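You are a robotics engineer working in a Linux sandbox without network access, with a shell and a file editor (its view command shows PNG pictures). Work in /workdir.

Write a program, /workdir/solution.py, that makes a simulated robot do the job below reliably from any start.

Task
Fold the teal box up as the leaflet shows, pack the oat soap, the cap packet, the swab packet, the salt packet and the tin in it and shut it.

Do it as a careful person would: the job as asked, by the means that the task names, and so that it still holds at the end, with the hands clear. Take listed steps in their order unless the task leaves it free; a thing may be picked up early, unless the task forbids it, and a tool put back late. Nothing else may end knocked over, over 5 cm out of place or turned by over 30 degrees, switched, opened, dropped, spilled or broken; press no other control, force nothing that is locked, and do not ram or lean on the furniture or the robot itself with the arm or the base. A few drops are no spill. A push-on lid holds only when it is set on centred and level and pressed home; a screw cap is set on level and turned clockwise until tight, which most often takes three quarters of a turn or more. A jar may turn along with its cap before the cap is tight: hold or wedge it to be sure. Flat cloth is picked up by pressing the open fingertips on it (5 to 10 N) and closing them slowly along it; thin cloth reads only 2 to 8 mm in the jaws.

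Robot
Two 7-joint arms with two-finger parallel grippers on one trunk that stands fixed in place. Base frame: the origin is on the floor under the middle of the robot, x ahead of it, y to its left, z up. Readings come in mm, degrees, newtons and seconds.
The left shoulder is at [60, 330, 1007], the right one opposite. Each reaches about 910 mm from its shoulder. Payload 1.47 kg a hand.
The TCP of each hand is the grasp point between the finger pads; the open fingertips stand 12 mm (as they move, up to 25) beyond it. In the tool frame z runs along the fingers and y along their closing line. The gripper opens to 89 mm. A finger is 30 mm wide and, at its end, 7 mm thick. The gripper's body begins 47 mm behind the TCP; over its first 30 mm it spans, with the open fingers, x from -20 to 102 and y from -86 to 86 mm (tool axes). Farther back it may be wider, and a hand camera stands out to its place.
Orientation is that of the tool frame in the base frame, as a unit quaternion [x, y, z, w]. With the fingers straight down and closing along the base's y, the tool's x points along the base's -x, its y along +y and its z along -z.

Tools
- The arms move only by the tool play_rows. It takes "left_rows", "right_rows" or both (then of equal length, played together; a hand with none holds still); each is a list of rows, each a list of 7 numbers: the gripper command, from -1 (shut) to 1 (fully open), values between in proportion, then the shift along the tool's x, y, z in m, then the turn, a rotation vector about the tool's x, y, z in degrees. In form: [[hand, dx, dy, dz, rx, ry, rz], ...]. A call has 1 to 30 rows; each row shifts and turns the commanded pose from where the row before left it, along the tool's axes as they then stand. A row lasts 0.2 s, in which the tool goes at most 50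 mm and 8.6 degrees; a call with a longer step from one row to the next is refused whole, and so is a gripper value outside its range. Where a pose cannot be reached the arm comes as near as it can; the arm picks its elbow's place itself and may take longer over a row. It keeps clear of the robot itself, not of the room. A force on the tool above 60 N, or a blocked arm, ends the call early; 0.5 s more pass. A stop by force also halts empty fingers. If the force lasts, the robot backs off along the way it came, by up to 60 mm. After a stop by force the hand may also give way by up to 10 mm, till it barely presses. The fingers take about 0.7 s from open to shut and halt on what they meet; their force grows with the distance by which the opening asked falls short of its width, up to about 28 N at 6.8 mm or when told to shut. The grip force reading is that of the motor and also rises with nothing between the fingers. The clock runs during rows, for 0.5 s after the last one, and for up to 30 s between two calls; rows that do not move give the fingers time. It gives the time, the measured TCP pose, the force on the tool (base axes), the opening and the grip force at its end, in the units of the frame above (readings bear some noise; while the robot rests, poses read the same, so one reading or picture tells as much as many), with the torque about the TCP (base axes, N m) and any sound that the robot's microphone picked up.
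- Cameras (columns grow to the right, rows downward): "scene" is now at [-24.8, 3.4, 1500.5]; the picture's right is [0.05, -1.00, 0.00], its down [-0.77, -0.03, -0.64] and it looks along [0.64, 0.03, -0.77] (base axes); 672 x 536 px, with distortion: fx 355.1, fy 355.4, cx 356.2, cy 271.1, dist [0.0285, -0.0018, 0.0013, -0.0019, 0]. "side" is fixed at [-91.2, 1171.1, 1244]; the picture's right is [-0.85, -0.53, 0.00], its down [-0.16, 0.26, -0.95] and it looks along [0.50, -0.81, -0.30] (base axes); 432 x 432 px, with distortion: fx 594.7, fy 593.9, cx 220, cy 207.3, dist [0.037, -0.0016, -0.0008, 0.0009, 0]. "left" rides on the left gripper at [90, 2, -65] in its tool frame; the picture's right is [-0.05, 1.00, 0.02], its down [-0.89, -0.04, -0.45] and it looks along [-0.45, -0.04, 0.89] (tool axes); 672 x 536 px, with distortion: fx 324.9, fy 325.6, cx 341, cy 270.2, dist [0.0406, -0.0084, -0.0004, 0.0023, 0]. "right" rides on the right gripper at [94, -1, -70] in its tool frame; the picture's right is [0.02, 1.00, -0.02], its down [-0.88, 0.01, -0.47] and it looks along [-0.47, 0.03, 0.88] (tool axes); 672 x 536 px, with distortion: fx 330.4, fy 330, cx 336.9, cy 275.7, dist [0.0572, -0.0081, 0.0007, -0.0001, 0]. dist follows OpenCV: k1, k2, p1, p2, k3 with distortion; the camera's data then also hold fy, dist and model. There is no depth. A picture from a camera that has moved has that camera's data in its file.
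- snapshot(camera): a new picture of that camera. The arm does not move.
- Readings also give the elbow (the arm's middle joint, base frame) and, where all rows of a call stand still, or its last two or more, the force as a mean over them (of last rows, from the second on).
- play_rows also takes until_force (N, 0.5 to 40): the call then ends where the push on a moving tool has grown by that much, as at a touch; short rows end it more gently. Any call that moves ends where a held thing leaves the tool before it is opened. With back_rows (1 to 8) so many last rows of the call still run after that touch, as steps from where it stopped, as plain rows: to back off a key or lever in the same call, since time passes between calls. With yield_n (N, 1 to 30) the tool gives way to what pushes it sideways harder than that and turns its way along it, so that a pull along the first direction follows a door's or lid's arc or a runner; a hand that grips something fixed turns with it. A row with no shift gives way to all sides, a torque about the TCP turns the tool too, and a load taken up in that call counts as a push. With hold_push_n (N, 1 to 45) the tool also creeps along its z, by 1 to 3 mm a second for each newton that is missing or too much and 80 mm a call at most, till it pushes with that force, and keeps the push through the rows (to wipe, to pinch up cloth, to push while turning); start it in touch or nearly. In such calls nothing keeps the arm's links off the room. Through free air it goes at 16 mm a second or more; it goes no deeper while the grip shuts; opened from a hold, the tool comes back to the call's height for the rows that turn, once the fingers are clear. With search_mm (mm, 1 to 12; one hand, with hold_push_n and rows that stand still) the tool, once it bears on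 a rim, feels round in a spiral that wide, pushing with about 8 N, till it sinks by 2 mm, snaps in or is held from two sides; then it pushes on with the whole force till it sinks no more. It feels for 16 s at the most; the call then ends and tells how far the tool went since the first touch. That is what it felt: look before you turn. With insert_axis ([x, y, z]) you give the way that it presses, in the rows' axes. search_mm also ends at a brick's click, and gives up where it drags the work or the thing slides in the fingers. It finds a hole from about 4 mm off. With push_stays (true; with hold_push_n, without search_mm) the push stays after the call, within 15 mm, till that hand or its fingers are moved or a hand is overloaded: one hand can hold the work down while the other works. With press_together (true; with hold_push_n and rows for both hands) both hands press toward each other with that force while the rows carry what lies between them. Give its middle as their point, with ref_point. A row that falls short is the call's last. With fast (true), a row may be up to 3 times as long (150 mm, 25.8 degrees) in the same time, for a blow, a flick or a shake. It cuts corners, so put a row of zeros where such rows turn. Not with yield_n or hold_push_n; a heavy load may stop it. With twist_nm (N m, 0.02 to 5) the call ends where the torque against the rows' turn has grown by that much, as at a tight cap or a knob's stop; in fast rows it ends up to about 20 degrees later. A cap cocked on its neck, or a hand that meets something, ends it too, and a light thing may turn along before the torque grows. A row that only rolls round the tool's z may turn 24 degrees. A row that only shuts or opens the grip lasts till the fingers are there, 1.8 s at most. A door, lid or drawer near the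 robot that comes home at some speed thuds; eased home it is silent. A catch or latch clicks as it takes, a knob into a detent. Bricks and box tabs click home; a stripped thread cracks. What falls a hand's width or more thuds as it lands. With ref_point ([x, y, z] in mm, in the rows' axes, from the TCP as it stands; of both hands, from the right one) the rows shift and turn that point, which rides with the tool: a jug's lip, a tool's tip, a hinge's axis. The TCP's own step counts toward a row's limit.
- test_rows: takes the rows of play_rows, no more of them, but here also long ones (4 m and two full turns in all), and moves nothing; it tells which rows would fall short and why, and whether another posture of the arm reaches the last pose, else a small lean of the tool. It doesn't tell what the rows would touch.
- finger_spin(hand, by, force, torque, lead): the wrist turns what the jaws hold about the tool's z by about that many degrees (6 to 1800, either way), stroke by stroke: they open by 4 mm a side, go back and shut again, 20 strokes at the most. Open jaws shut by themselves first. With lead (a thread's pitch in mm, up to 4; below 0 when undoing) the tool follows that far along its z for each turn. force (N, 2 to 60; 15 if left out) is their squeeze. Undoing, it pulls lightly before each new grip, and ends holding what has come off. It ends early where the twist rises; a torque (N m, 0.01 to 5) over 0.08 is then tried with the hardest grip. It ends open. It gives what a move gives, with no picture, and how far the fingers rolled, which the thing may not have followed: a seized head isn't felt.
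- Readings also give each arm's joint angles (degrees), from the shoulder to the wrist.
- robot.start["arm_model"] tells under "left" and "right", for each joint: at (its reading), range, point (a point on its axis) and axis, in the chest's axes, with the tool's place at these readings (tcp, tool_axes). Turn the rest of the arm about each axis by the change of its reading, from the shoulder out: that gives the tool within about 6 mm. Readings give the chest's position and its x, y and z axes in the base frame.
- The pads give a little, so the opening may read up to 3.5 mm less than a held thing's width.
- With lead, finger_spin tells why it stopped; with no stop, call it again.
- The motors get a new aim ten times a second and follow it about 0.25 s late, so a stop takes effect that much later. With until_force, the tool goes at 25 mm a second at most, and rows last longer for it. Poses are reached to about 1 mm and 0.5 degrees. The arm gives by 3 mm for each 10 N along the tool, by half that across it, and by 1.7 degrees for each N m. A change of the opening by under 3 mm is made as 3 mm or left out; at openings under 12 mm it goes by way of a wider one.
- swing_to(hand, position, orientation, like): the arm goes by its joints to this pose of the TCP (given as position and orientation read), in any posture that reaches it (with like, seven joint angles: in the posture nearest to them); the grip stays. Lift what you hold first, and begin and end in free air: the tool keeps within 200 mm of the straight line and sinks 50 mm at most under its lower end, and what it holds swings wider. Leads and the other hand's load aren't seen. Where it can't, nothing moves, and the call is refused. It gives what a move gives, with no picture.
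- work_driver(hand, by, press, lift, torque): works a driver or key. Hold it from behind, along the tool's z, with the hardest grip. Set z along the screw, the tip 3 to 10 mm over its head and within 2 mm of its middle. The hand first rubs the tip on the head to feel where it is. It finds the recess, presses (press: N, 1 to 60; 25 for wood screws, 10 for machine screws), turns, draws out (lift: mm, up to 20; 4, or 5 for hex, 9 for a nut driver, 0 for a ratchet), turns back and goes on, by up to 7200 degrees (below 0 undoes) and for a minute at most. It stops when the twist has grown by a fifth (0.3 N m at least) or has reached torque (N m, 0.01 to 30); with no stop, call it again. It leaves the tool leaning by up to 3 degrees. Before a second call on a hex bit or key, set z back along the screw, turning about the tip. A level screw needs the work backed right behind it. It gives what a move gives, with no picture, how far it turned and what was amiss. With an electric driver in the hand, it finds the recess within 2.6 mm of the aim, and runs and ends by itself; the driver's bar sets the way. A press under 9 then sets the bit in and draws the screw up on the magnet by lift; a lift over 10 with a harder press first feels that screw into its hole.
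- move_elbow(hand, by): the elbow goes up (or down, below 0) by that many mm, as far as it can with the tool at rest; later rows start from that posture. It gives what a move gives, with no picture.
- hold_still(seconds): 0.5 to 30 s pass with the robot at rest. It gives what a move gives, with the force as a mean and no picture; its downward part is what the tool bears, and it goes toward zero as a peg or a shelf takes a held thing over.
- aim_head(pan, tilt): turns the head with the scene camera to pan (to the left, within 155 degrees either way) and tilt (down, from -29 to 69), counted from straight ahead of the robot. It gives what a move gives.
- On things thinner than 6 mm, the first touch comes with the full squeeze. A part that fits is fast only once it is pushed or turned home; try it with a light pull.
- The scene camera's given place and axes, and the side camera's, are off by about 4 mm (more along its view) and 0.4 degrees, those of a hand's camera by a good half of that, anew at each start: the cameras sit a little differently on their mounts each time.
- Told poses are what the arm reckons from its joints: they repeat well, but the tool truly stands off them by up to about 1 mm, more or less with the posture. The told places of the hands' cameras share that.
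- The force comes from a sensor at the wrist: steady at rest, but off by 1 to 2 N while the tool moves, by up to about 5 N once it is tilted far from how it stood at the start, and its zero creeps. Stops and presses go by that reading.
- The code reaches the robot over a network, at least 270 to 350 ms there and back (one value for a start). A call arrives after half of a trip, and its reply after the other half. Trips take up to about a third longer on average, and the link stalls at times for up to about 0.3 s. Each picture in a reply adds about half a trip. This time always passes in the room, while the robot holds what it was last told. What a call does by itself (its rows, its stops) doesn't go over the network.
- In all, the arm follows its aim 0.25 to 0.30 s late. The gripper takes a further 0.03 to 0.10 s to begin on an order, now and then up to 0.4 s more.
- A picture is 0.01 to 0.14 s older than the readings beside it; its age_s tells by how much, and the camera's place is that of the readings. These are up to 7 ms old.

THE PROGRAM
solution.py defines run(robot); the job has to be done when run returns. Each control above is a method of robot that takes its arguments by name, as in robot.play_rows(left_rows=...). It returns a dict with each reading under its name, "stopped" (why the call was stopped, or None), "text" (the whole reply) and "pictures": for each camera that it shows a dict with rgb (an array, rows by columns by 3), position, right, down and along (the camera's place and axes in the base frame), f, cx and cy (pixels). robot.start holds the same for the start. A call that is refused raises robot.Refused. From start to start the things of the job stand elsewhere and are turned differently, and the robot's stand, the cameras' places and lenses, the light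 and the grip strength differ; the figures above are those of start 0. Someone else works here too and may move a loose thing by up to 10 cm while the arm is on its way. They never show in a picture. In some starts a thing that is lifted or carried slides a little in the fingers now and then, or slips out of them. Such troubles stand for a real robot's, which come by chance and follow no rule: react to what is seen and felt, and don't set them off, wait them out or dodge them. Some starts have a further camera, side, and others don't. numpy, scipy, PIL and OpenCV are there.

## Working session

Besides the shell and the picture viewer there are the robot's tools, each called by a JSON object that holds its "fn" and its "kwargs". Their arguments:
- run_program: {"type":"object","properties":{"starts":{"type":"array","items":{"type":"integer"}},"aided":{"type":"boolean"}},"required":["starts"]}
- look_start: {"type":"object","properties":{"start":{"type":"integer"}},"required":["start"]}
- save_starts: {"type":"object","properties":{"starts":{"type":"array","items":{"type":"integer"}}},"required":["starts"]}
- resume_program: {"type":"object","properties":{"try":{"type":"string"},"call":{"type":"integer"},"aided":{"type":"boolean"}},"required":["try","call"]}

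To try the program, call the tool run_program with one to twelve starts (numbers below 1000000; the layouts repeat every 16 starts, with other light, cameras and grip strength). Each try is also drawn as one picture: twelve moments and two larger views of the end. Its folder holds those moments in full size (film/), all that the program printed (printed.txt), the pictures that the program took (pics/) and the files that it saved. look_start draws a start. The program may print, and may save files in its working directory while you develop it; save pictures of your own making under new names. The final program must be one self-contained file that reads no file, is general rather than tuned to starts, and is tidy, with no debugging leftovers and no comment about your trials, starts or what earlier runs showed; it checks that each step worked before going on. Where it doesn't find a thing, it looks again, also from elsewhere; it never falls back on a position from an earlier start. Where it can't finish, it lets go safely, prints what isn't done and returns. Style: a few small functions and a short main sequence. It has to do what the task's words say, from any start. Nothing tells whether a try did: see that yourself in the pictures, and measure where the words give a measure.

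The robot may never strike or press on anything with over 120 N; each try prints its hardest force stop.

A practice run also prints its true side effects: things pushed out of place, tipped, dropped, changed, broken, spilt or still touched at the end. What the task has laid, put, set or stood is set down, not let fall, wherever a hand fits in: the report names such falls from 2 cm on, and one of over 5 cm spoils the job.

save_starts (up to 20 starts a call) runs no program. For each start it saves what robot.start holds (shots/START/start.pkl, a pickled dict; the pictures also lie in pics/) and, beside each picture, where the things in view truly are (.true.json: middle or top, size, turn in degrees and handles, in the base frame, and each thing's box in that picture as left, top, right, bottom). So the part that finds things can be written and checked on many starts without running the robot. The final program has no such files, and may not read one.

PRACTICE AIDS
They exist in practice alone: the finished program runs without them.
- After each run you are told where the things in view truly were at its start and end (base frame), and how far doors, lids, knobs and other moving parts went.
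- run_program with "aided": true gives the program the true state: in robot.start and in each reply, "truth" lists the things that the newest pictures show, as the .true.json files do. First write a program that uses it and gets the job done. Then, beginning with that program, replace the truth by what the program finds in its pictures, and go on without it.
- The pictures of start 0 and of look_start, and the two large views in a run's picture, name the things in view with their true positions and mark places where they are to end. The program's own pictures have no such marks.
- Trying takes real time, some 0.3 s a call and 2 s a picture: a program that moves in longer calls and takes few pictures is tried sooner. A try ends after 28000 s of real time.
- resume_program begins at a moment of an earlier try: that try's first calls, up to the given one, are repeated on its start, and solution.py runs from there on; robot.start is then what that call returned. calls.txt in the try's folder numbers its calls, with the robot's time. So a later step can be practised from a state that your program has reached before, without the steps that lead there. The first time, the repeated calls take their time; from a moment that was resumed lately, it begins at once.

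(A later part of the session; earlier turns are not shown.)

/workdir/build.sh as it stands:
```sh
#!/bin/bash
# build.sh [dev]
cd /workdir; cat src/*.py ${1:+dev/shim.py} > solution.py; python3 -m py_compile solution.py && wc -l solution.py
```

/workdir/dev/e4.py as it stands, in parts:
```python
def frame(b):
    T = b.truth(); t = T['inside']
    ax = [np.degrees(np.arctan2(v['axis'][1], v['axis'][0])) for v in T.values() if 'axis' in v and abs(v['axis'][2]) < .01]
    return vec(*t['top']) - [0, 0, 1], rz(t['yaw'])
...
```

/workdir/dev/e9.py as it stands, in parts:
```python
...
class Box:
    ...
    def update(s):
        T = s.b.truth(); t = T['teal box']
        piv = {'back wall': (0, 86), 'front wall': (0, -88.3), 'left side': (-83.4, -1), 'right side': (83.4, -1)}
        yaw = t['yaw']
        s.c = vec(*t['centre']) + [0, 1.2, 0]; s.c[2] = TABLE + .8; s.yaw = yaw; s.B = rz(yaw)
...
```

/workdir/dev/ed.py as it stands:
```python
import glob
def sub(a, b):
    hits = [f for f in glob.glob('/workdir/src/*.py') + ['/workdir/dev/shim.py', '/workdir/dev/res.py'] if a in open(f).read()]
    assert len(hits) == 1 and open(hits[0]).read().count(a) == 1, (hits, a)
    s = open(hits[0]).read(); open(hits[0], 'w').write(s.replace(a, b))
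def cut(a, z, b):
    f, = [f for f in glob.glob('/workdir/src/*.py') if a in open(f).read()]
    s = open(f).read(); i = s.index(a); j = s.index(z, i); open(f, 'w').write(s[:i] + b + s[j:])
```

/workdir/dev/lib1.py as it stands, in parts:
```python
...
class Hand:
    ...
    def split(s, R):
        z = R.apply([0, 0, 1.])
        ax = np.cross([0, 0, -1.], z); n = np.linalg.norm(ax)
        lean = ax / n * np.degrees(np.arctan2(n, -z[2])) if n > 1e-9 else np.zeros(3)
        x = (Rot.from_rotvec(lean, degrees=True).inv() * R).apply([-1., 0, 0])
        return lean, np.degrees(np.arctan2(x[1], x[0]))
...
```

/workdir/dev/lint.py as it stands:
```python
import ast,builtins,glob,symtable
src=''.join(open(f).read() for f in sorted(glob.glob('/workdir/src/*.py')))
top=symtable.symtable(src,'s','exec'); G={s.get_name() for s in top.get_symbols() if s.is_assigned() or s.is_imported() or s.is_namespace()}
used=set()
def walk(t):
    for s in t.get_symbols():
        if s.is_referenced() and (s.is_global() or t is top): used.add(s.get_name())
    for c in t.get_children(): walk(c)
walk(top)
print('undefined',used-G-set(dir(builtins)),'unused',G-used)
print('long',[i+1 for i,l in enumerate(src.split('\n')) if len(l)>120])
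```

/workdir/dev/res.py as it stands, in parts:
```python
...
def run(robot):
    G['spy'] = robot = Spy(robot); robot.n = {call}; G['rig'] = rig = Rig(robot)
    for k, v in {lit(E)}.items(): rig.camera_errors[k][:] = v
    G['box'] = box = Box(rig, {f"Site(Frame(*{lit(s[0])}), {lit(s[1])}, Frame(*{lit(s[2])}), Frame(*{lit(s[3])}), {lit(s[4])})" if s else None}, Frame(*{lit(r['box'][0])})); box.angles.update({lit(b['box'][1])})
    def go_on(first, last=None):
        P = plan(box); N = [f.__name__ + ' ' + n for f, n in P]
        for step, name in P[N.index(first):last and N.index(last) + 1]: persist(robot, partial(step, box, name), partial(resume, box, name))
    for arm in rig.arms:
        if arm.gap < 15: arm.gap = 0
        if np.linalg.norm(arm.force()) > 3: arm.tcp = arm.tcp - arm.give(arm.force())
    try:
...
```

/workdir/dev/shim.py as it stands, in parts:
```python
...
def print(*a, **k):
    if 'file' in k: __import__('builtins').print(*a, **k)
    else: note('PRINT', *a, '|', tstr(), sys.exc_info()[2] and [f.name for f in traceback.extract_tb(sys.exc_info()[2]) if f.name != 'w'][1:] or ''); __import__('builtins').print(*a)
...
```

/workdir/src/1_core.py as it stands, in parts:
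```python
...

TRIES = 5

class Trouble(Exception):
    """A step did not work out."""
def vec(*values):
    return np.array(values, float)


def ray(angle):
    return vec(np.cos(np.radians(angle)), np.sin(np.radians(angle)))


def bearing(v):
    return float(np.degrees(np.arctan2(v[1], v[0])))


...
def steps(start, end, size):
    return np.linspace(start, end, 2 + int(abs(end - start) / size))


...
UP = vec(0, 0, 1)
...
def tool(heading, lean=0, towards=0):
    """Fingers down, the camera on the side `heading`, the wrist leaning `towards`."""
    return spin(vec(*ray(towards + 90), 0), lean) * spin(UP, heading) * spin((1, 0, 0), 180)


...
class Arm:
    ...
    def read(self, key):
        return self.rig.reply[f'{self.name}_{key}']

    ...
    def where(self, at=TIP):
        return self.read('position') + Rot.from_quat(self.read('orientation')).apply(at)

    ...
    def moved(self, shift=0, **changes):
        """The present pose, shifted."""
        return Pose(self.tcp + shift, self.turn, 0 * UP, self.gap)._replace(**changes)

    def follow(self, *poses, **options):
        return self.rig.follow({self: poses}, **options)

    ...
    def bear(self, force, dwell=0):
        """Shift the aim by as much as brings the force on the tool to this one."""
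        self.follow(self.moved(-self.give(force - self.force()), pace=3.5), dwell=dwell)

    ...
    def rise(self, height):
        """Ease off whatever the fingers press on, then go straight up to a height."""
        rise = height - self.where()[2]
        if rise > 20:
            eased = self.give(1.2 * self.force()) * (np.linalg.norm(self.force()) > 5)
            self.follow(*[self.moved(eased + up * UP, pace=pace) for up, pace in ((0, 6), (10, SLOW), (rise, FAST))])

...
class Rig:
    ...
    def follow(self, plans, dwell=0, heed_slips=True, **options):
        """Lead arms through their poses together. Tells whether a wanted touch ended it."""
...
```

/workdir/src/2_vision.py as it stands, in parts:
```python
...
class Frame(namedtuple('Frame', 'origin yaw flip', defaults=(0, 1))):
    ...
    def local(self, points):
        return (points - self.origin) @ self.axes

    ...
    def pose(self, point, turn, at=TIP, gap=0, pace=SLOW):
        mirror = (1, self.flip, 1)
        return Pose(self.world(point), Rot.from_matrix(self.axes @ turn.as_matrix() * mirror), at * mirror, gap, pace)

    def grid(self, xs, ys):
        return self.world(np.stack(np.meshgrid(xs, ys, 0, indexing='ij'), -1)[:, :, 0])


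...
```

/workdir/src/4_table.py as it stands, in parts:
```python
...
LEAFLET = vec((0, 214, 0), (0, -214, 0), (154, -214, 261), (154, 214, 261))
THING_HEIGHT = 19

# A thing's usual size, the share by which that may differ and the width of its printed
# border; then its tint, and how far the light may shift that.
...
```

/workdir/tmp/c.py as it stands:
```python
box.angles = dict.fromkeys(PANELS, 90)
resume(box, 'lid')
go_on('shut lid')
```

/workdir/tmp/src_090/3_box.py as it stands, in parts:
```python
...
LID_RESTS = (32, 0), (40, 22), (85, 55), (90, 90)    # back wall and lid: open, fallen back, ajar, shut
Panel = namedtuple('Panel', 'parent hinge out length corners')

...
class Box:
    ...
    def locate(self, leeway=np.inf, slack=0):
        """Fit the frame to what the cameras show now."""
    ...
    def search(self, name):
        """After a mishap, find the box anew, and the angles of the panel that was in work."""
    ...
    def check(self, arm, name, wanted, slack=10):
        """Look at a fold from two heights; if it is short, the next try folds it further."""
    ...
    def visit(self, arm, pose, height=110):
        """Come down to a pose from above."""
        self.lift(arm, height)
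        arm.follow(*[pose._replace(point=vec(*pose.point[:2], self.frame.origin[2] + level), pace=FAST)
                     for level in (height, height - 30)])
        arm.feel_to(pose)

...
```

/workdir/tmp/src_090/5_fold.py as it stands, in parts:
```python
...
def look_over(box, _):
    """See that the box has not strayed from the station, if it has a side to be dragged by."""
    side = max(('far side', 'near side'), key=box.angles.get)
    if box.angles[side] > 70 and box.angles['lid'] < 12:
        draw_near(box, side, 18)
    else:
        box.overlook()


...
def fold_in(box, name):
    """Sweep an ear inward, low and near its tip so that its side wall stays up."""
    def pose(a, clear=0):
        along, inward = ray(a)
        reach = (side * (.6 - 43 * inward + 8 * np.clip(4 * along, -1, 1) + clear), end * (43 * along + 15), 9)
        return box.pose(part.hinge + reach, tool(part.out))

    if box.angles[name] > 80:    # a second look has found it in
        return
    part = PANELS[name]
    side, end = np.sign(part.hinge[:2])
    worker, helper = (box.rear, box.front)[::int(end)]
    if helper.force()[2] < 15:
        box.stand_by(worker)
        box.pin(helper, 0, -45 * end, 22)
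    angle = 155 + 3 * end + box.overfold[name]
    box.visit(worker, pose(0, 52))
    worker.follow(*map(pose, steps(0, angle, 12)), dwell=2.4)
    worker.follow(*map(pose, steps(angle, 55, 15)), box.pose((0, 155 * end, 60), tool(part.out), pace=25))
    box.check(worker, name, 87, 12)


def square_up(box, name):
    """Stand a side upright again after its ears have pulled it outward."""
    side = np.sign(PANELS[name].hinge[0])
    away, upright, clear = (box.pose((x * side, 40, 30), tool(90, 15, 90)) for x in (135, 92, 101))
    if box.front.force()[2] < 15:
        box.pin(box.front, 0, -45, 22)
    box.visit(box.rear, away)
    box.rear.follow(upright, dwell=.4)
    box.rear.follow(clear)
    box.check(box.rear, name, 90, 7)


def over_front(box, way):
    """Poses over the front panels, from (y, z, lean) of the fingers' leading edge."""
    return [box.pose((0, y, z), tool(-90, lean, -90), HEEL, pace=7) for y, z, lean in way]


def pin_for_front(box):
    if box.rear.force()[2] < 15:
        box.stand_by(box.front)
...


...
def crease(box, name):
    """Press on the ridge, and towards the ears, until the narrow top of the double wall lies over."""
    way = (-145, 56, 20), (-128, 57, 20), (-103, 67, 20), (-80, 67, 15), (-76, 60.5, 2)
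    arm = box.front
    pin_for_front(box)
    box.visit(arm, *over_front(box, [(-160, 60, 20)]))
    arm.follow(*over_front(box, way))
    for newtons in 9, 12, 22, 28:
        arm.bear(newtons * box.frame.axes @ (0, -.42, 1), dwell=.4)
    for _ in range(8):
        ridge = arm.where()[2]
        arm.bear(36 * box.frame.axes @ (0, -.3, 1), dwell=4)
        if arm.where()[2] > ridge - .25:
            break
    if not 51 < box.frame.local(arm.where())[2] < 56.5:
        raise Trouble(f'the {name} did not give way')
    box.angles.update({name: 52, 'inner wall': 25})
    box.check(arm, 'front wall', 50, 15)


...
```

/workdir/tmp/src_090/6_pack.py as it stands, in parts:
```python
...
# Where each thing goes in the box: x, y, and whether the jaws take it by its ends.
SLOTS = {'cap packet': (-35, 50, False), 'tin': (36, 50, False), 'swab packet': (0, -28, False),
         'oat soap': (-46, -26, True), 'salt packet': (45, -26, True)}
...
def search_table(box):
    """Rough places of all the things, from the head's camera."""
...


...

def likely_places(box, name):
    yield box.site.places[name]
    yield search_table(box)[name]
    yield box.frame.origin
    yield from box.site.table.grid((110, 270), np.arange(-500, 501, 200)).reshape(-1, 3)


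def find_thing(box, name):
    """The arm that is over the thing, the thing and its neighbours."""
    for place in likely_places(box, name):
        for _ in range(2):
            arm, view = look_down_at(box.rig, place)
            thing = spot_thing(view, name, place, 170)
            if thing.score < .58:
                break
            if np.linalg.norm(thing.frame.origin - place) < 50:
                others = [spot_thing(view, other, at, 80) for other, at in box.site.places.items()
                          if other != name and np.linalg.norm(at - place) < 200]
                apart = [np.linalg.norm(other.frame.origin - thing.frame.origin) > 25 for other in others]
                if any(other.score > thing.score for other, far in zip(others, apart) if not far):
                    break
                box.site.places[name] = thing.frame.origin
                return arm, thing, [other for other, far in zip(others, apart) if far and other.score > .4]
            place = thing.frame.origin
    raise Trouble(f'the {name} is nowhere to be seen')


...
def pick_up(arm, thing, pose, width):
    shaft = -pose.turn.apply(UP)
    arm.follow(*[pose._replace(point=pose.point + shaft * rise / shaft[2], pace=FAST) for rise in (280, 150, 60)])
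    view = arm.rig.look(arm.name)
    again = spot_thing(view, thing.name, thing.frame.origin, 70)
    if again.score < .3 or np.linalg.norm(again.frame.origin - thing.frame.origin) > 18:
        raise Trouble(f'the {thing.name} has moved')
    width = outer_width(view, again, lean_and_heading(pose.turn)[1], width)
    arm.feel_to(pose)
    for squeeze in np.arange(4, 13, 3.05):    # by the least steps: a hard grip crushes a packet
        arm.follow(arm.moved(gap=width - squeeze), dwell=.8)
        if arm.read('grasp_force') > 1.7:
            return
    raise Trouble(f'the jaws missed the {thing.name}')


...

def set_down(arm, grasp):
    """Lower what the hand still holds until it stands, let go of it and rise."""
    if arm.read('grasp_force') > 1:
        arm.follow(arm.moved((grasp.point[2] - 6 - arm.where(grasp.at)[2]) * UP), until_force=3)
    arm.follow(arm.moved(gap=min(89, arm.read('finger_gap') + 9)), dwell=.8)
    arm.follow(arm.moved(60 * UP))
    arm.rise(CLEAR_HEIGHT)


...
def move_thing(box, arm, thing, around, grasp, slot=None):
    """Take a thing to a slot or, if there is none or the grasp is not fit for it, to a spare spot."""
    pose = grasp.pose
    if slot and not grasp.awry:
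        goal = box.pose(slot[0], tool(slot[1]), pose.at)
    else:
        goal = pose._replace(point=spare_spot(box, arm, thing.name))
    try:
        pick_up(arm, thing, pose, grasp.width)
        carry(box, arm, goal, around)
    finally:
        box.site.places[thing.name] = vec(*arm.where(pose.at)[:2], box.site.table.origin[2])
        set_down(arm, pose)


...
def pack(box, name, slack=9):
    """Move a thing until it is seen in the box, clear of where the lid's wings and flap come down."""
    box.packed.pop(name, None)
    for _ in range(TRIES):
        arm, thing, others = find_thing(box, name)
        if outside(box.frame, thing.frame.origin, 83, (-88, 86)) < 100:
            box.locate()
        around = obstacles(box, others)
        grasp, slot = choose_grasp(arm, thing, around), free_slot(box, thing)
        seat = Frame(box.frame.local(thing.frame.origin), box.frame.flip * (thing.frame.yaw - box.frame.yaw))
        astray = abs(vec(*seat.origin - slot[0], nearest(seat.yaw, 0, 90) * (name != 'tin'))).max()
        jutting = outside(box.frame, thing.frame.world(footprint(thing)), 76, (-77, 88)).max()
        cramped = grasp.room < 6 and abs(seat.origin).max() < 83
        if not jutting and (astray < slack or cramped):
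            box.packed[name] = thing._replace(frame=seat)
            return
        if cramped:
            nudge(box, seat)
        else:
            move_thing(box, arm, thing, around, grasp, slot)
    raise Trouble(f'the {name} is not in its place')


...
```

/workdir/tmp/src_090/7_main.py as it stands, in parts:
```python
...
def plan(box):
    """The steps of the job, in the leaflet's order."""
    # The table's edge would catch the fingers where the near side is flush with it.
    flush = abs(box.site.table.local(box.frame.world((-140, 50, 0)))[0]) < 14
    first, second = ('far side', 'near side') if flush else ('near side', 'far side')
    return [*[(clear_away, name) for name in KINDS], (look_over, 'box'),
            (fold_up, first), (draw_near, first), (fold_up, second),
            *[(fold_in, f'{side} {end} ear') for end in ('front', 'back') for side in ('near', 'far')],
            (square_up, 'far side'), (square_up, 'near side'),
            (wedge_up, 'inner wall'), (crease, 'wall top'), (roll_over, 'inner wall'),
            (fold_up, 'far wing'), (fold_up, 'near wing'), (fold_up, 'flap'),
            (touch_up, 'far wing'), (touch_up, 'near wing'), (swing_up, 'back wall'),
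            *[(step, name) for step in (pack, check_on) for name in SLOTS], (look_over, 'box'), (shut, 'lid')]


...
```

```bash
cd /workdir && cp -r src tmp/src_pre091 && cat > tmp/e.py <<'EOF'
exec(open('/workdir/dev/ed.py').read())
sub('''    angle = 155 + 3 * end + box.overfold[name]
    box.visit(worker, pose(0, 52))
    worker.follow(*map(pose, steps(0, angle, 12)), dwell=2.4)
    worker.follow(*map(pose, steps(angle, 55, 15)), box.pose((0, 155 * end, 60), tool(part.out), pace=25))
    box.check(worker, name, 87, 12)
''', '''    for angle in 155 + 3 * end + box.overfold[name] + vec(0, 10):
        box.visit(worker, pose(0, 52))
        worker.follow(*map(pose, steps(0, angle, 12)), dwell=2.4)
        worker.follow(*map(pose, steps(angle, 55, 15)), box.pose((0, 155 * end, 60), tool(part.out), pace=25))
        box.check(worker, name, 87, 12)
        if 'back' in name or box.angles[name] > 86:    # the front wall would catch on an ear that juts out
            return
''')
sub("for x in (135, 92, 101))", "for x in (135, 90, 101))")
sub('''    way = (-145, 56, 20), (-128, 57, 20), (-103, 67, 20), (-80, 67, 15), (-76, 60.5, 2)
    arm = box.front
    pin_for_front(box)
    box.visit(arm, *over_front(box, [(-160, 60, 20)]))
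    arm.follow(*over_front(box, way))
    for newtons in 9, 12, 22, 28:
        arm.bear(newtons * box.frame.axes @ (0, -.42, 1), dwell=.4)
    for _ in range(8):
        ridge = arm.where()[2]
        arm.bear(36 * box.frame.axes @ (0, -.3, 1), dwell=4)
''', '''    def bear(newtons, drag, dwell):
        arm.bear(newtons * box.frame.axes @ (0, -drag, 1), dwell)
        if box.frame.local(arm.where())[1] > -72:
            box.angles.update(dict.fromkeys(SIDES, 75))
            raise Trouble('the front wall has passed the sides')

    way = (-145, 56, 20), (-128, 57, 20), (-103, 67, 20), (-80, 67, 15), (-76, 60.5, 2)
    arm = box.front
    for side in SIDES:
        if box.angles[side] < 83:
            square_up(box, side)
    pin_for_front(box)
    box.visit(arm, *over_front(box, [(-160, 60, 20)]))
    arm.follow(*over_front(box, way))
    for newtons in 9, 12, 22, 28:
        bear(newtons, .42, .4)
    for _ in range(8):
        ridge = arm.where()[2]
        bear(36, .3, 4)
''')
sub("side = max(('far side', 'near side'), key=box.angles.get)", "side = max(SIDES, key=box.angles.get)")
sub("first, second = ('far side', 'near side') if flush else ('near side', 'far side')", "first, second = SIDES if flush else SIDES[::-1]")
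sub("(square_up, 'far side'), (square_up, 'near side'),", "*[(square_up, side) for side in SIDES],")
sub("Panel = namedtuple('Panel',", "SIDES = 'far side', 'near side'\nPanel = namedtuple('Panel',")
sub("TRIES = 5", "TRIES = 7")
sub("arm.follow(arm.moved(gap=width - squeeze), dwell=.8)", "arm.follow(arm.moved(gap=width - squeeze), dwell=.8, heed_slips=False)")
sub("""(-88, 86)) < 100:
            box.locate()""", """(-88, 86)) < 100:
            box.locate(slack=.15)""")
sub("rig.camera_errors[k][:] = v", "rig.camera_errors[k][:len(v)] = v")
EOF
python3 tmp/e.py; grep -n "crease" runs/090_start407/detail.txt | cut -c1-220 | head -30; grep -h "crease/bear" runs/090_start4{08,09,12,13,14}/detail.txt runs/089_*/detail.txt | awk '{print $6}' | sort -n | sed -n '1p;$p'
```

```text
266:[299 t642] ===== crease wall top
267:300 t644 crease/visit R [ -0.3 -173.7 73. ] F[-0.2 -0.1 0. ] g0 q[-30, 10, 27, 131, 22, 45, 65] fS=85 fFE=82 fBE=88 FW=39 IW=35 nS=87 nBE=93 (array([3.7, 4.9, 0.1]), 0.3, 0)
269:302 t650 persist/crease R [ 1. -92.9 60.8] F[-0.4 -2.7 6.3] g0 q[-11, 10, 25, 132, -4, 38, 103] fFE=100 fBE=88 FW=91 WT=11 IW=53 nS=86 nFE=105 nBE=93 (array([3.7, 3.9, 0.1]), 0.3, 0)
270:303 t652 crease/bear R [ 1. -91.3 60.5] F[-1.3 -1.5 8.9] g0 q[-11, 10, 26, 132, -4, 38, 103] fFE=111 fBE=88 FW=93 WT=11 IW=53 nS=82 nFE=110 nBE=93 (array([3.7, 3.9, 0.1]), 0.3, 0)
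271:304 t653 crease/bear R [ 0.9 -87.9 60.1] F[ 1.6 -0.5 8.9] g0 q[-11, 10, 26, 133, -4, 37, 103] fFE=118 fBE=88 FW=96 WT=11 IW=53 nS=78 nFE=118 nBE=93 (array([3.7, 3.9, 0.1]), 0.3, 0)
272:305 t655 crease/bear R [ 1.1 -80. 57.5] F[ 2.4 1.5 14.2] g0 q[-10, 10, 26, 133, -4, 36, 104] fFE=134 fBE=88 FW=103 WT=12 IW=57 nS=75 nFE=134 nBE=93 (array([3.7, 3.9, 0.1]), 0.3, 0)
273:306 t657 crease/bear R [ 1.1 -68.1 53. ] F[ 4.9 5. 14.7] g0 q[-9, 11, 26, 133, -5, 35, 106] fFE=156 fBE=88 FW=116 WT=11 IW=50 nS=72 nFE=156 nBE=93 (array([3.7, 3.9, 0.1]), -0.7, 0)
274:307 t662 crease/bear R [ -0.7 -57. 44.6] F[ 5.5 6.9 14.6] g0 q[-8, 13, 26, 133, -6, 34, 108] fFE=163 fBE=88 FW=130 WT=9 IW=43 nS=63 nFE=163 nBE=93 (array([2.6, 3. , 0.1]), -0.7, 0)
275:308 t668 crease/bear R [ -8.3 -49.9 28.4] F[1.9 1.3 4.6] g0 q[-6, 15, 25, 134, -8, 32, 111] fFE=167 fBE=88 FW=150 WT=23 IW=34 nS=49 nFE=167 nBE=93 (array([2.6, 3. , 0.1]), -0.7, 0)
276:309 t674 crease/bear R [-12.5 -44.7 14.9] F[ 3.8 -0.8 6.6] g0 q[-4, 16, 24, 134, -10, 30, 113] fFE=172 fBE=88 FW=165 WT=12 IW=17 nS=34 nFE=172 nBE=93 (array([2.6, 3. , 0.1]), -0.7, 0)
277:310 t680 crease/bear R [-12.7 -43.3 11.3] F[ 1.3 -8.6 25.4] g0 q[-4, 17, 24, 135, -11, 28, 114] fFE=172 fBE=88 FW=168 WT=14 IW=7 nS=22 nFE=172 nBE=93 (array([1.6, 3.1, 0.1]), -0.7, 0)
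278:311 t685 crease/bear R [-12.4 -42.1 9.6] F[ 0.2 -9.4 31.9] g0 q[-4, 17, 24, 135, -11, 28, 114] fFE=172 fBE=88 FW=170 WT=13 IW=4 nS=12 nFE=172 nBE=93 (array([1.7, 4.1, 0.1]), -0.7, 0)
279:[312 t686]   !! ['crease', 'bear'] stopped in row 1 (right hand): the force on the tool passed its limit at 60 N (the readings are from after the stop); the commanded pose is now the measured one
280:312 t686 crease/bear R [-12.5 -41. 8.2] F[ 0.5 -0. 1.3] g0 q[-4, 17, 24, 135, -11, 28, 114] fS=12 fBE=88 FW=172 WT=9 IW=4 nS=12 nFE=170 nBE=93 (array([3.8, 4.9, 0.1]), -0.7, 0)
281:[312 t686] PRINT A step went wrong: stopped in row 1 (right hand): the force on the tool passed its limit at 60 N (the readings are from after the stop); the commanded pose is now the measured one. | fS=12 fFE=172 fB
319:[372 t776] PRINT A step went wrong: the box is not as expected. | fS=2 fBE=88 FW=108 WT=12 IW=16 nS=2 nFE=103 nBE=93 ['crease', 'pin_for_front', 'pin', 'locate']
438:[550 t1104] PRINT Not done: crease the wall top, roll over the inner wall, fold up the far wing, fold up the near wing, fold up the flap, touch up the far wing, touch up the near wing, swing up the back wall, pack th
-0.4
2.
```

```bash
cd /workdir && grep -n "cap packet\|set_down\|carry" runs/090_start411/detail.txt | cut -c1-230 | head -40
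```

```text
14:[24 t53] ===== clear_away cap packet
17:[28 t72] found cap packet 0.95 [-0.4 -0.1 -8.7] [-73.2 493.7  -0.8] -58
27:39 t98 move_thing/carry R [ -84.1 -250.5 32.2] F[-0.2 -0. -0.1] g44 q[5, 10, -13, 136, 4, 35, -5]  (array([-0. , -0.3, -0.1]), 0.3, 0)
28:40 t100 move_thing/carry R [ -1.6 -287. 32. ] F[-0.3 0.3 0. ] g44 q[0, 23, -13, 117, 8, 41, -12]  (array([-0. , -0.3, -0.1]), 0.3, 0)
29:41 t102 move_thing/set_down R [ -2.7 -287.6 1.9] F[-0.2 0.2 0.6] g44 q[-1, 26, -12, 118, 9, 37, -13]  (array([-0. , -0.3, -0.1]), 0.3, 0)
30:42 t104 move_thing/set_down R [ -1.5 -287.4 1.9] F[-0. 0.1 0.4] g53 q[-1, 26, -12, 117, 9, 37, -13]  (array([-0. , -0.3, -0.1]), 0.3, 0)
31:43 t106 move_thing/set_down R [ -2.4 -286.8 62.2] F[0.1 0. 0.2] g53 q[0, 19, -14, 116, 6, 45, -11]  (array([-0. , -0.3, -0.1]), 0.3, 0)
32:44 t109 set_down/rise R [ -2.2 -286.9 252.9] F[0.1 0.1 0.3] g53 q[0, 8, -14, 98, 2, 74, -8]  (array([-0. , -0.3, -0.1]), 0.3, 0)
53:67 t154 move_thing/carry L [-187.4 395.5 29.5] F[ 0. -0.1 -0.6] g60 q[14, 14, -6, 130, 2, 36, 89]  (array([-0. , -0.3, -0.1]), 0.3, 0)
54:68 t157 move_thing/carry L [-185.1 559.7 30. ] F[-0.3 -0.1 -0.2] g60 q[0, 20, -11, 121, 5, 39, 67]  (array([-0. , -0.3, -0.1]), 0.3, 0)
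55:69 t159 move_thing/set_down L [-186.3 559.8 -1. ] F[-0.3 0.4 0. ] g60 q[0, 24, -10, 122, 6, 35, 66]  (array([-0. , -0.3, -0.1]), 0.3, 0)
56:70 t161 move_thing/set_down L [-186.3 559.8 -1. ] F[-0. 0.1 0.1] g69 q[0, 24, -10, 122, 6, 35, 66]  (array([-0. , -0.3, -0.1]), 0.3, 0)
57:71 t163 move_thing/set_down L [-185.9 560.4 59.2] F[-0. 0.1 0. ] g69 q[1, 17, -12, 120, 4, 44, 68]  (array([-0. , -0.3, -0.1]), 0.3, 0)
58:72 t166 set_down/rise L [-186.3 560.5 252.8] F[-0.2 0.2 -0.2] g69 q[1, 4, -12, 103, 0, 73, 70]  (array([-0. , -0.3, -0.1]), 0.3, 0)
446:[509 t1060] ===== pack cap packet
450:[515 t1074] found cap packet 0.95 [-0.4 -0.1 -8.7] [ 73.2 455.   -0.8] -63
453:518 t1082 move_thing/set_down L [ 73.1 455.8 61.7] F[-0.2 0.5 0. ] g81 q[0, 31, 0, 97, 0, 52, 20] fBE=94 BW=31 fW=95 FL=52 nBE=97 nW=96 (array([-0.2,  1. , -0.1]), 0.6, 0)
454:519 t1084 move_thing/set_down L [ 72.7 455.8 121.1] F[-0.3 0.4 -0.1] g81 q[0, 26, 0, 94, 0, 60, 20] fBE=94 BW=31 fW=95 FL=52 nBE=97 nW=96 (array([-0.2,  1. , -0.1]), 0.6, 0)
455:520 t1086 set_down/rise L [ 72.7 455.9 254. ] F[-0.2 0.4 0.4] g81 q[0, 23, 0, 78, 0, 80, 20] BW=31 fW=95 FL=52 nW=96 (array([-0.2,  1. , -0.1]), 0.6, 0)
456:[520 t1086] PRINT A step went wrong: the cap packet has moved. | fBE=94 BW=31 fW=95 FL=52 nBE=97 nW=96 ['pack', 'move_thing', 'move_thing', 'pick_up']
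471:[550 t1123] found cap packet 0.96 [ 0.1  0.5 -8.7] [ 40.6 369.6  -0.8] -60
476:[554 t1137] grip cap packet est 50.1 asked 46.1 gap 49.3 N 7.2 ('s', 3.9)
477:555 t1138 move_thing/carry L [ 39.5 370.8 31. ] F[-0.3 0.5 0. ] g49 q[-14, 30, 25, 108, -17, 46, 133] fS=90 fBE=94 BW=31 fW=95 FL=52 nS=91 nBE=97 nW=96 (array([ 0.2,  1.6, -0.1]), 0.6, 0)
478:556 t1146 move_thing/carry L [174.5 136.3 29.2] F[-0.3 0.5 0. ] g49 q[4, 66, 44, 58, -44, 62, 3] fS=90 fFE=90 fBE=94 BW=31 fW=95 FL=52 nBE=97 nW=96 (array([ 0.2,  1.6, -0.1]), 0.6, 0)
479:557 t1150 move_thing/carry L [-36. 52.8 67.9] F[-0.5 0.2 -0.3] g49 q[-4, 48, 60, 95, -45, 65, -27] fS=90 fBE=94 WT=88 IW=91 BW=31 nS=91 nFE=90 nBE=97 nW=96 (array([ 0.2,  1.6, -0.1]), 0.6, 0)
480:558 t1152 move_thing/set_down L [-36.6 52.4 53.8] F[-0.3 0.4 0. ] g49 q[-4, 49, 59, 96, -46, 63, -27] fS=90 fBE=94 WT=88 IW=91 BW=31 nS=91 nFE=90 nBE=97 nW=96 (array([ 0.2,  1.6, -0.1]), 0.6, 0)
481:559 t1154 move_thing/set_down L [-36.6 52.4 54. ] F[-0.3 0.4 0. ] g59 q[-4, 49, 59, 96, -46, 63, -27] fS=90 fBE=94 WT=88 IW=91 BW=31 nS=91 nFE=90 nBE=88 nW=96 (array([ 0.2,  1.6, -0.1]), 0.6, 0)
482:560 t1156 move_thing/set_down L [-36.4 52. 114.1] F[-0.4 0.3 0. ] g59 q[-5, 44, 62, 93, -41, 69, -30] fS=90 fBE=94 WT=88 IW=91 BW=31 nS=91 nBE=88 nW=96 (array([ 0.2,  1.6, -0.1]), 0.6, 0)
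483:561 t1158 set_down/rise L [-36. 52.4 252.8] F[-0.3 0.4 0.2] g59 q[-3, 38, 67, 77, -35, 87, -34] fBE=94 WT=88 BW=31 fW=95 FL=52 nS=91 nBE=88 nW=96 (array([ 0.2,  1.6, -0.1]), 0.6, 0)
487:[567 t1168] found cap packet 0.98 [  0.4  -0.2 -10.7] [-40.2  57.6  -0.8] 3
498:579 t1189 move_thing/carry R [ 66.3 -328.5 33.2] F[ 0.6 1.5 -0.2] g44 q[6, 23, -19, 117, 11, 41, 6] fS=90 fFE=90 fBE=94 FW=90 WT=88 IW=91 nS=91 nFE=90 nBE=88 (array([ 0. ,  2.2, -0.1]), 0.4, 0)
499:580 t1196 move_thing/carry R [116.8 50.2 71.3] F[ 0.5 1.4 -0.2] g44 q[43, 45, -28, 78, 22, 62, 107] fS=90 fFE=90 fBE=94 FW=90 WT=88 IW=91 BW=31 fW=95 nBE=88 (array([ 0. ,  2.2, -0.1]), 0.4, 0)
500:581 t1198 move_thing/carry R [36.9 50.5 72. ] F[ 0.6 1.4 -0.2] g44 q[53, 31, -30, 100, 19, 53, 110] fS=90 fFE=90 fBE=94 WT=88 IW=91 BW=31 fW=95 nS=91 nBE=88 (array([ 0. ,  2.2, -0.1]), 0.4, 0)
501:582 t1202 move_thing/set_down R [36.9 50.7 4.6] F[0.7 1.4 0.5] g44 q[51, 38, -27, 102, 23, 46, 108] fS=90 fFE=90 fBE=94 FW=90 WT=88 IW=91 BW=31 nS=91 nBE=88 (array([ 0. ,  2.2, -0.1]), 0.4, 0)
502:583 t1204 move_thing/set_down R [36.9 50.7 4.6] F[0.5 1.4 0.1] g53 q[51, 38, -27, 102, 23, 46, 108] fS=90 fFE=90 fBE=94 FW=90 WT=88 IW=91 BW=31 nS=91 nBE=88 (array([ 1.1,  1.3, -0.1]), 0.4, 0)
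503:584 t1206 move_thing/set_down R [36.9 50.8 64. ] F[0.6 1.2 0.1] g53 q[52, 32, -29, 100, 19, 52, 111] fS=90 fFE=90 fBE=94 FW=90 WT=88 IW=91 BW=31 nS=91 nBE=88 (array([ 1.1,  1.3, -0.1]), 0.4, 0)
504:585 t1208 set_down/rise R [ 37.2 50.6 253.8] F[ 0.7 1.5 -0.1] g53 q[52, 22, -32, 82, 12, 79, 116] fS=90 fBE=94 WT=88 BW=31 fW=95 FL=52 nBE=88 nW=96 (array([ 1.1,  1.3, -0.1]), 0.4, 0)
518:601 t1237 move_thing/carry R [ -68.6 -311.3 33.3] F[ 0.5 1.2 -0.1] g36 q[-4, 1, -9, 147, 0, 32, 83] fS=90 fFE=90 fBE=94 FW=90 WT=88 IW=91 nS=91 nFE=90 nBE=88 (array([ 0.4,  1.4, -0.1]), 0.4, 0)
519:602 t1242 move_thing/carry R [ -0.9 -28.5 69.8] F[ 0.5 1.2 -0.2] g36 q[16, 16, 6, 119, -3, 46, 119] fS=90 fFE=90 fBE=94 FW=90 WT=88 IW=91 nS=91 nFE=90 nBE=88 (array([ 0.4,  1.4, -0.1]), 0.4, 0)
520:603 t1246 move_thing/set_down R [ -0.7 -28.9 4.9] F[0.6 1.3 0.3] g36 q[17, 24, 5, 120, -4, 36, 120] fS=90 fFE=90 fBE=94 FW=90 WT=88 IW=91 nS=91 nFE=90 nBE=88 (array([ 1.3,  2.5, -0.1]), 0.4, 0)
```

```bash
cd /workdir && for d in runs/090_* runs/089_* runs/086_* runs/081_* runs/080_*; do grep -h "crease/bear" $d/detail.txt | python3 -c "
import sys,re
ys=[[float(x) for x in re.search(r'[LR] \[([^\]]*)\]',l)[1].split()] for l in sys.stdin if re.search(r'[LR] \[',l)]
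print('$d'[5:], ' '.join(f'{y[1]:.0f}' for y in ys), '| z', ys and ys[-1][2])"; done
```

```text
090_start407 -91 -88 -80 -68 -57 -50 -45 -43 -42 -41 | z 8.2
090_start408 -92 -90 -87 -87 -87 -86 | z 53.9
090_start409 -88 -85 -83 -81 -81 -80 | z 54.6
090_start410  | z []
090_start411 -90 -89 -86 -86 -86 -85 | z 54.0
090_start412 -92 -91 -88 -87 -87 -87 | z 53.0
090_start413 -92 -91 -89 -87 -87 -87 | z 53.9
090_start414 -90 -90 -87 -87 -87 -87 | z 54.0
089_start310 -92 -91 -89 -87 -87 -86 | z 53.9
089_start400 -92 -91 -89 -89 -88 -88 | z 54.8
089_start401 -92 -91 -88 -88 -87 -87 | z 53.8
089_start402 -90 -88 -85 -82 -81 | z 53.7
089_start403 -92 -91 -89 -88 -87 -87 | z 53.5
089_start404 -92 -91 -88 -87 -87 -87 | z 53.6
089_start405 -90 -89 -86 -85 -85 -85 | z 53.6
089_start406 -92 -92 -89 -88 -88 -88 | z 54.0
086_start304 -91 -90 -87 -86 -86 -86 -86 -85 | z 55.1
086_start306 -92 -92 -89 -88 -88 -88 | z 54.8
086_start308 -90 -90 -87 -87 -86 -86 | z 54.7
086_start310 -91 -90 -88 -87 -86 -86 -86 | z 54.3
086_start312 -92 -90 -88 -88 -87 -87 -87 | z 53.9
086_start313 -88 -87 -84 -83 -82 -82 | z 54.2
086_start319 -91 -90 -87 -86 -86 -86 | z 54.1
081_start304 -93 -92 -89 -88 -87 -87 | z 53.8
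081_start305 -92 -91 -89 -88 -87 -87 -87 | z 53.9
081_start306 -93 -92 -88 -88 -87 -87 | z 55.0
081_start308 -92 -91 -89 -89 -88 -87 -87 -87 | z 54.5
081_start310 -91 -90 -88 -87 -86 -86 -86 | z 53.8
081_start312 -91 -89 -87 -86 -86 -86 | z 54.1
081_start313 -89 -88 -85 -84 -83 -83 | z 54.2
081_start315 -92 -91 -88 -87 -87 -87 | z 53.7
081_start316 -93 -91 -89 -88 -87 -87 | z 54.3
081_start318 -90 -90 -88 -87 -87 -87 | z 54.2
081_start319 -92 -92 -90 -89 -88 -88 -88 | z 54.2
081_start333 -91 -90 -88 -87 -87 -87 | z 53.6
080_start212 -91 -89 -87 -86 -85 -85 | z 53.8
080_start230 -92 -91 -88 -88 -87 -87 -86 | z 54.4
080_start241 -90 -88 -86 -84 -84 | z 54.5
080_start243 -88 -88 -85 -84 -84 -84 -83 -83 | z 53.6
080_start245 -92 -91 -88 -88 -87 -87 | z 53.4
080_start247 -93 -92 -91 -90 -90 -89 -89 | z 55.8
080_start250 -90 -89 -87 -87 -86 -86 -85 | z 54.2
080_start253 -90 -90 -88 -87 -87 -86 -86 | z 54.4
```

```bash
cd /workdir && cat > tmp/e.py <<'EOF'
exec(open('/workdir/dev/ed.py').read())
sub('''def set_down(arm, grasp):
    """Lower what the hand still holds until it stands, let go of it and rise."""
    if arm.read('grasp_force') > 1:
        arm.follow(arm.moved((grasp.point[2] - 6 - arm.where(grasp.at)[2]) * UP), until_force=3)
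''', '''def set_down(box, arm, grasp):
    """Lower what the hand still holds until it stands, let go of it and rise."""
    for landings in range(4):
        height = arm.where(grasp.at)[2] - grasp.point[2]
        if arm.read('grasp_force') < 1 or landings and height < 14:
            break
        if landings:    # it has come down on a wall's edge
            inward = vec(*ray(bearing(box.frame.origin - arm.where(grasp.at))), 0)
            arm.follow(arm.moved(4 * UP), arm.moved(4 * UP + inward * height / 8))
        arm.follow(arm.moved((grasp.point[2] - 6 - arm.where(grasp.at)[2]) * UP), until_force=3)
''')
sub("        set_down(arm, pose)", "        set_down(box, arm, pose)")
sub("'cap packet': (-35, 50, False), 'tin': (36, 50, False)", "'cap packet': (-35, 48, False), 'tin': (36, 48, False)")
sub('''def likely_places(box, name):
    yield box.site.places[name]
    yield search_table(box)[name]
    yield box.frame.origin
    yield from box.site.table.grid((110, 270), np.arange(-500, 501, 200)).reshape(-1, 3)
''', '''def likely_places(box, name):
    """Where to look for a thing, and how good a likeness has to be there."""
    yield box.site.places[name], SURE
    yield search_table(box)[name], SURE
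    for place in box.frame.origin, *box.site.table.grid((110, 270), np.arange(-500, 501, 200)).reshape(-1, 3):
        yield place, SURE
    yield box.site.places[name], FAINT
    yield search_table(box)[name], FAINT
''')
sub('''    for place in likely_places(box, name):
        for _ in range(2):''', '''    for place, least in likely_places(box, name):
        for _ in range(2):''')
sub("if thing.score < .58:", "if thing.score < least or box.site.table.local(thing.frame.origin)[0] < 0:")
sub("if far and other.score > .4]", "if far and other.score > FAINT]")
sub("THING_HEIGHT = 19\n", "THING_HEIGHT = 19\nSURE, FAINT = .58, .38      # how well a picture matches a thing\n")
EOF
python3 tmp/e.py; ./build.sh; python3 dev/lint.py; cat dev/falsepos2.py | head -40; sed -n '200,215p' runs/090_start407/calls.txt | cut -c1-150; grep -n "=====" runs/090_start407/log.txt | head -30
```

```text
1430 solution.py
undefined set() unused {'mirrored', 'run'}
long []
exec(open('/workdir/dev/off.py').read())
from multiprocessing import Pool
cv2.setNumThreads(1)
D=pickle.load(open('/workdir/tmp/looks.pkl','rb'))
burnt=[(view(d[2]).rgb.max(2)>243).mean() for d in D]
def job(i):
    run,name,r=D[i]; v=view(r); T=r['truth']; c=vec(*T[name]['centre'][:2],r['site'][0][0][2]); out=[]
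    for n in NAMES:
        if n==name: continue
        s=spot_thing(v,n,c,120)
        if n in T and np.linalg.norm(s.frame.origin[:2]-T[n]['centre'][:2])>12:
            im=v.picture['rgb'].copy(); p=v.project(s.frame.world(footprint(s)+19*UP)); cv2.polylines(im,[np.int32(p)],True,(255,0,0),1)
            im=cv2.getRectSubPix(im,(160,160),tuple(map(float,p.mean(0))))
            out.append((round(float(s.score),2),n[:4],run[-3:],r['n'],im))
    return out
idx=[i for i in np.argsort(burnt)[::-1] if D[i][0]!='090_start410' or i%4==0][:60]+list(range(0,len(D),12))
O=sorted(sum(Pool(2).map(job,idx),[]),key=lambda o:-o[0])
print(len(O),[sum(o[0]>x for o in O) for x in (.42,.5,.58,.7,.8)])
sheet([o[4] for o in O[:18]],6,1.25,[' '.join(map(str,o[:4])) for o in O[:18]])
200 428.8 s play_rows
201 430.5 s play_rows
202 430.8 s snapshot
203 432.6 s play_rows
204 432.9 s snapshot
205 440.2 s play_rows
206 442.9 s play_rows
207 446.6 s play_rows
208 453.4 s play_rows
209 454.5 s play_rows
210 458.1 s play_rows
211 459.6 s play_rows
212 459.9 s snapshot
213 461.7 s play_rows
214 462.0 s snapshot
215 465.4 s play_rows
1:[1 t1] ===== survey
3:[24 t55] ===== clear_away cap packet
8:[42 t102] ===== clear_away tin
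12:[62 t143] ===== clear_away swab packet
14:[66 t150] ===== clear_away oat soap
18:[86 t192] ===== clear_away salt packet
22:[106 t236] ===== look_over box
24:[113 t245] ===== fold_up near side
28:[147 t316] ===== draw_near near side
31:[173 t365] ===== fold_up far side
35:[204 t433] ===== fold_in near front ear
38:[214 t462] ===== fold_in far front ear
41:[223 t485] ===== fold_in near back ear
45:[242 t529] ===== fold_in far back ear
48:[251 t552] ===== square_up far side
50:[259 t565] ===== square_up near side
52:[267 t578] ===== wedge_up inner wall
55:[299 t642] ===== crease wall top
```

```bash
cd /workdir && echo "go_on('fold_in far front ear', 'roll_over inner wall')" > tmp/c.py && python3 dev/res.py 090_start407 214 tmp/c.py
```

```text
1505 solution.py
```

{"fn": "resume_program", "kwargs": {"try": "090_start407", "call": 214, "aided": true}}

```text
start 407: the program ran to its end; ended at 821 s after 165 calls; force stops 0; side effects: guest box is still touched; picture: runs/091_start407/film.png
truly, at the start (base frame, mm): teal box middle [589.0, 94.0, 738.0], turned -5.0 degrees; oat soap middle [426.0, 431.0, 747.0], turned 139.0 degrees; teal box inside top [589.0, 95.0, 739.0], turned -5.0 degrees; cap packet middle [753.0, 486.0, 746.0], turned 140.0 degrees; swab packet middle [857.0, -94.0, 745.0], turned 34.0 degrees; salt packet middle [691.0, -251.0, 747.0], turned -17.0 degrees; tin middle [517.0, -165.0, 747.0], turned -168.0 degrees; teal box left front ear middle [469.0, -11.0, 738.0], turned to -0.0 degrees (shut 90.0, open 0.0); teal box inner wall middle [574.0, -78.0, 738.0], turned to -0.0 degrees (shut 90.0, open 0.0); teal box wall top middle [577.0, -49.0, 738.0], turned to -0.0 degrees (shut 90.0, open 0.0); teal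 box front wall middle [579.0, -20.0, 738.0], turned to -0.0 degrees (shut 90.0, open 0.0); teal box left back ear middle [488.0, 216.0, 738.0], turned to 0.0 degrees (shut 90.0, open 0.0); teal box left side middle [478.0, 103.0, 738.0], turned to -0.0 degrees (shut 90.0, open 0.0); teal box left lid wing middle [506.0, 330.0, 738.0], turned to 0.0 degrees (shut 90.0, open 0.0); teal box back wall middle [598.0, 208.0, 738.0], turned to -0.0 degrees (shut 90.0, open 0.0); teal box right front ear middle [689.0, -29.0, 738.0], turned to -0.0 degrees (shut 90.0, open 0.0)
truly, at the end (base frame, mm): teal box middle [484.0, -118.0, 738.0], turned 5.0 degrees; oat soap middle [398.0, 503.0, 747.0], turned 138.0 degrees; teal box inside top [484.0, -116.0, 739.0], turned 5.0 degrees; cap packet middle [577.0, 540.0, 746.0], turned 142.0 degrees; swab packet middle [857.0, -94.0, 745.0], turned 34.0 degrees; salt packet middle [667.0, -427.0, 747.0], turned -18.0 degrees; tin middle [541.0, -438.0, 747.0], turned -169.0 degrees; teal box wall top middle [490.0, -202.0, 792.0], turned to 86.6 degrees (shut 90.0, open 0.0); teal box inner wall middle [490.0, -199.0, 765.0], turned to 92.6 degrees (shut 90.0, open 0.0); teal box front wall middle [491.0, -205.0, 765.0], turned to 89.5 degrees (shut 90.0, open 0.0); teal box left back ear middle [422.0, -38.0, 765.0], turned to 91.3 degrees (shut 90.0, open 0.0); teal box right back ear middle [531.0, -30.0, 764.0], turned to 92.7 degrees (shut 90.0, open 0.0); teal box back wall middle [475.0, -4.0, 738.0], turned to 0.0 degrees (shut 90.0, open 0.0); teal box left front ear middle [436.0, -207.0, 765.0], turned to 89.6 degrees (shut 90.0, open 0.0); teal box right front ear middle [544.0, -198.0, 764.0], turned to 89.6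 degrees (shut 90.0, open 0.0); teal box left side middle [400.0, -124.0, 765.0], turned to 89.1 degrees (shut 90.0, open 0.0)
truly, parts that move: teal box left front ear turns from 90 (shut) to 0 (open) degrees: -0 at the start, -23.8 to 164.5 on the way, 89.6 at the end; teal box inner wall turns from 90 (shut) to 0 (open) degrees: -0 at the start, -0 to 107.1 on the way, 92.6 at the end; teal box wall top turns from 90 (shut) to 0 (open) degrees: -0 at the start, -0.2 to 89.5 on the way, 86.6 at the end; teal box front wall turns from 90 (shut) to 0 (open) degrees: -0 at the start, -0 to 91 on the way, 89.5 at the end; teal box left back ear turns from 90 (shut) to 0 (open) degrees: 0 at the start, -23.7 to 161.1 on the way, 91.3 at the end; teal box left side turns from 90 (shut) to 0 (open) degrees: -0 at the start, -0 to 147.7 on the way, 89.1 at the end; teal box left lid wing turns from 90 (shut) to 0 (open) degrees: 0 at the start, 0 to 0 on the way, 0 at the end; teal box back wall turns from 90 (shut) to 0 (open) degrees: -0 at the start, -0 to 0.3 on the way, 0 at the end
A step went wrong: the far side sprang back too far.
```

```bash
cd /workdir && cut -c1-220 runs/091_start407/log.txt; grep "crease/bear\|square_up" runs/091_start407/detail.txt | cut -c1-200
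```

```text
[215 t466] ===== fold_in far front ear
[224 t489] measure far side 79.5 | fS=91 fFE=83 fBE=-29 nS=82 nFE=94 nBE=-10
[224 t489] measure far front ear 82.5 | fS=91 fFE=83 fBE=-29 nS=82 nFE=94 nBE=-10
[233 t513] measure far side 79.5 | fS=91 fFE=92 fBE=-28 nS=82 nFE=94 nBE=-10
[233 t513] measure far front ear 90.0 | fS=91 fFE=92 fBE=-28 nS=82 nFE=94 nBE=-10
[233 t513] ===== fold_in near back ear
[243 t532] locate 0.0 499 [1.3 1.7] -0.3 err [3.7 1.5 0.1] -0.1 0
[252 t557] measure near side 81.0 | fS=91 fFE=92 nS=79 nFE=94 nBE=92
[252 t557] measure near back ear 90.0 | fS=91 fFE=92 nS=79 nFE=94 nBE=92
[252 t557] ===== fold_in far back ear
[261 t580] measure far side 91.5 | fS=92 fFE=92 fBE=93 nS=79 nFE=94 nBE=92
[261 t580] measure far back ear 85.5 | fS=92 fFE=92 fBE=93 nS=79 nFE=94 nBE=92
[261 t580] ===== square_up far side
[269 t594] measure far side 82.5 | fS=92 fFE=92 fBE=93 nS=79 nFE=94 nBE=92
[269 t594] PRINT A step went wrong: the far side sprang back too far. | fS=92 fFE=92 fBE=93 nS=79 nFE=94 nBE=92 ['square_up', 'check']
[285 t622] locate 0.0 666 [1.9 0.2] 0.9 err [3.1 0.6 0.1] -0.0 0
[285 t622] measure far side 100.5 | fFE=92 nS=79 nFE=94
[288 t622] locate 0.0 671 [0.2 0. ] 0.0 err [3.  0.6 0.1] -0.0 0
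[295 t632] locate 0.0 701 [ 0.5 -0.1] 0.2 err [2.4 0.7 0.1] -0.2 0
[301 t644] locate 0.0 533 [-0.5  0. ] -0.2 err [2.9 0.7 0.1] -0.0 0
[309 t661] measure far side 84.0 | fS=92 fFE=92 fBE=93 nS=79 nFE=94 nBE=91
[309 t661] ===== square_up near side
[317 t675] measure near side 93.0 | fS=92 fFE=92 fBE=93 nS=87 nFE=94 nBE=91
[317 t675] ===== wedge_up inner wall
[327 t694] locate 0.06 335 [-1.  -0.9] -0.5 err [4.  2.6 0.1] 0.4 0
[348 t738] measure front wall 46.5 | fS=91 fFE=92 fBE=93 FW=40 IW=33 nS=87 nFE=94 nBE=91
[348 t738] ===== crease wall top
[361 t768] measure front wall 60.0 | fS=91 fFE=92 fBE=93 FW=52 WT=52 IW=25 nS=87 nFE=94 nBE=91
[361 t768] ===== roll_over inner wall
[370 t804]   !! ['press_home', 'bear'] heard: click, click
[376 t814] measure front wall 94.5 | fS=91 fBE=93 FW=90 WT=87 IW=93 nS=89 nFE=90 nBE=91
[379 t820] END fS=91 fFE=90 fBE=93 FW=90 WT=87 IW=93 nS=89 nFE=90 nBE=91
[261 t580] ===== square_up far side
262 t584 square_up/visit L [135.2 40.1 79.7] F[ 0.2 0.1 -0.2] g0 q[17, 46, 22, 78, -4, 50, 128] fS=92 fFE=92 fBE=93 nS=79 nFE=94 nBE=92 (array([4.6, 0.4, 0.1]), -0.1, 0)
264 t589 persist/square_up L [95.8 42.6 31.5] F[ 6.6 1. -0.3] g0 q[16, 43, 22, 92, -6, 38, 130] fS=92 fFE=92 fBE=93 nS=79 nFE=94 (array([0.6, 0.7, 0.1]), 1.9, 0)
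265 t590 persist/square_up L [100.8 40.1 31. ] F[ 0.3 -0.2 -0.5] g0 q[16, 45, 22, 89, -5, 40, 130] fS=92 fFE=92 fBE=93 nS=79 nFE=94 (array([0.6, 0.7, 0.1]), 1.9, 0)
[269 t594] PRINT A step went wrong: the far side sprang back too far. | fS=92 fFE=92 fBE=93 nS=79 nFE=94 nBE=92 ['square_up', 'check']
302 t650 square_up/visit L [135.3 39.3 81.3] F[ 0.2 -0.1 0.1] g0 q[31, 41, 1, 82, 15, 49, 118] fS=92 fFE=92 fBE=93 nS=79 nFE=94 nBE=91 (array([2.9, 0.7, 0.1]), -0.0, 0)
304 t655 persist/square_up L [95.5 42.2 31.1] F[ 7.1 0.7 -1.6] g0 q[33, 39, 2, 95, 17, 37, 118] fS=92 fFE=92 fBE=93 nS=79 nFE=94 (array([1. , 1.8, 0.1]), 1.0, 0)
305 t656 persist/square_up L [100.8 39.8 30.8] F[ 0.2 0.1 -0.1] g0 q[33, 40, 2, 92, 17, 39, 117] fS=92 fFE=92 fBE=93 nS=79 nFE=94 (array([1. , 1.8, 0.1]), 1.0, 0)
[309 t661] ===== square_up near side
310 t665 square_up/visit L [-134.5 39.4 79.6] F[ 0.4 -0.3 0.2] g0 q[47, 10, 7, 132, 15, 26, 136] fS=92 fFE=92 fBE=93 nS=79 nFE=94 nBE=91 (array([1. , 1.8, 0.1]), 1.0, 0)
312 t670 persist/square_up L [-92.8 39.3 29.1] F[-4.7 0.9 0.7] g0 q[43, 20, 7, 127, 17, 22, 129] fS=92 fFE=92 nS=92 nFE=94 nBE=91 (array([3.9, 0.6, 0.1]), -0.0, 0)
313 t671 persist/square_up L [-100.5 39.9 29.4] F[ 0.2 -0. -0.2] g0 q[44, 20, 7, 129, 17, 20, 130] fS=92 fFE=92 nS=87 nFE=94 nBE=91 (array([3.9, 0.6, 0.1]), -0.0, 0)
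```

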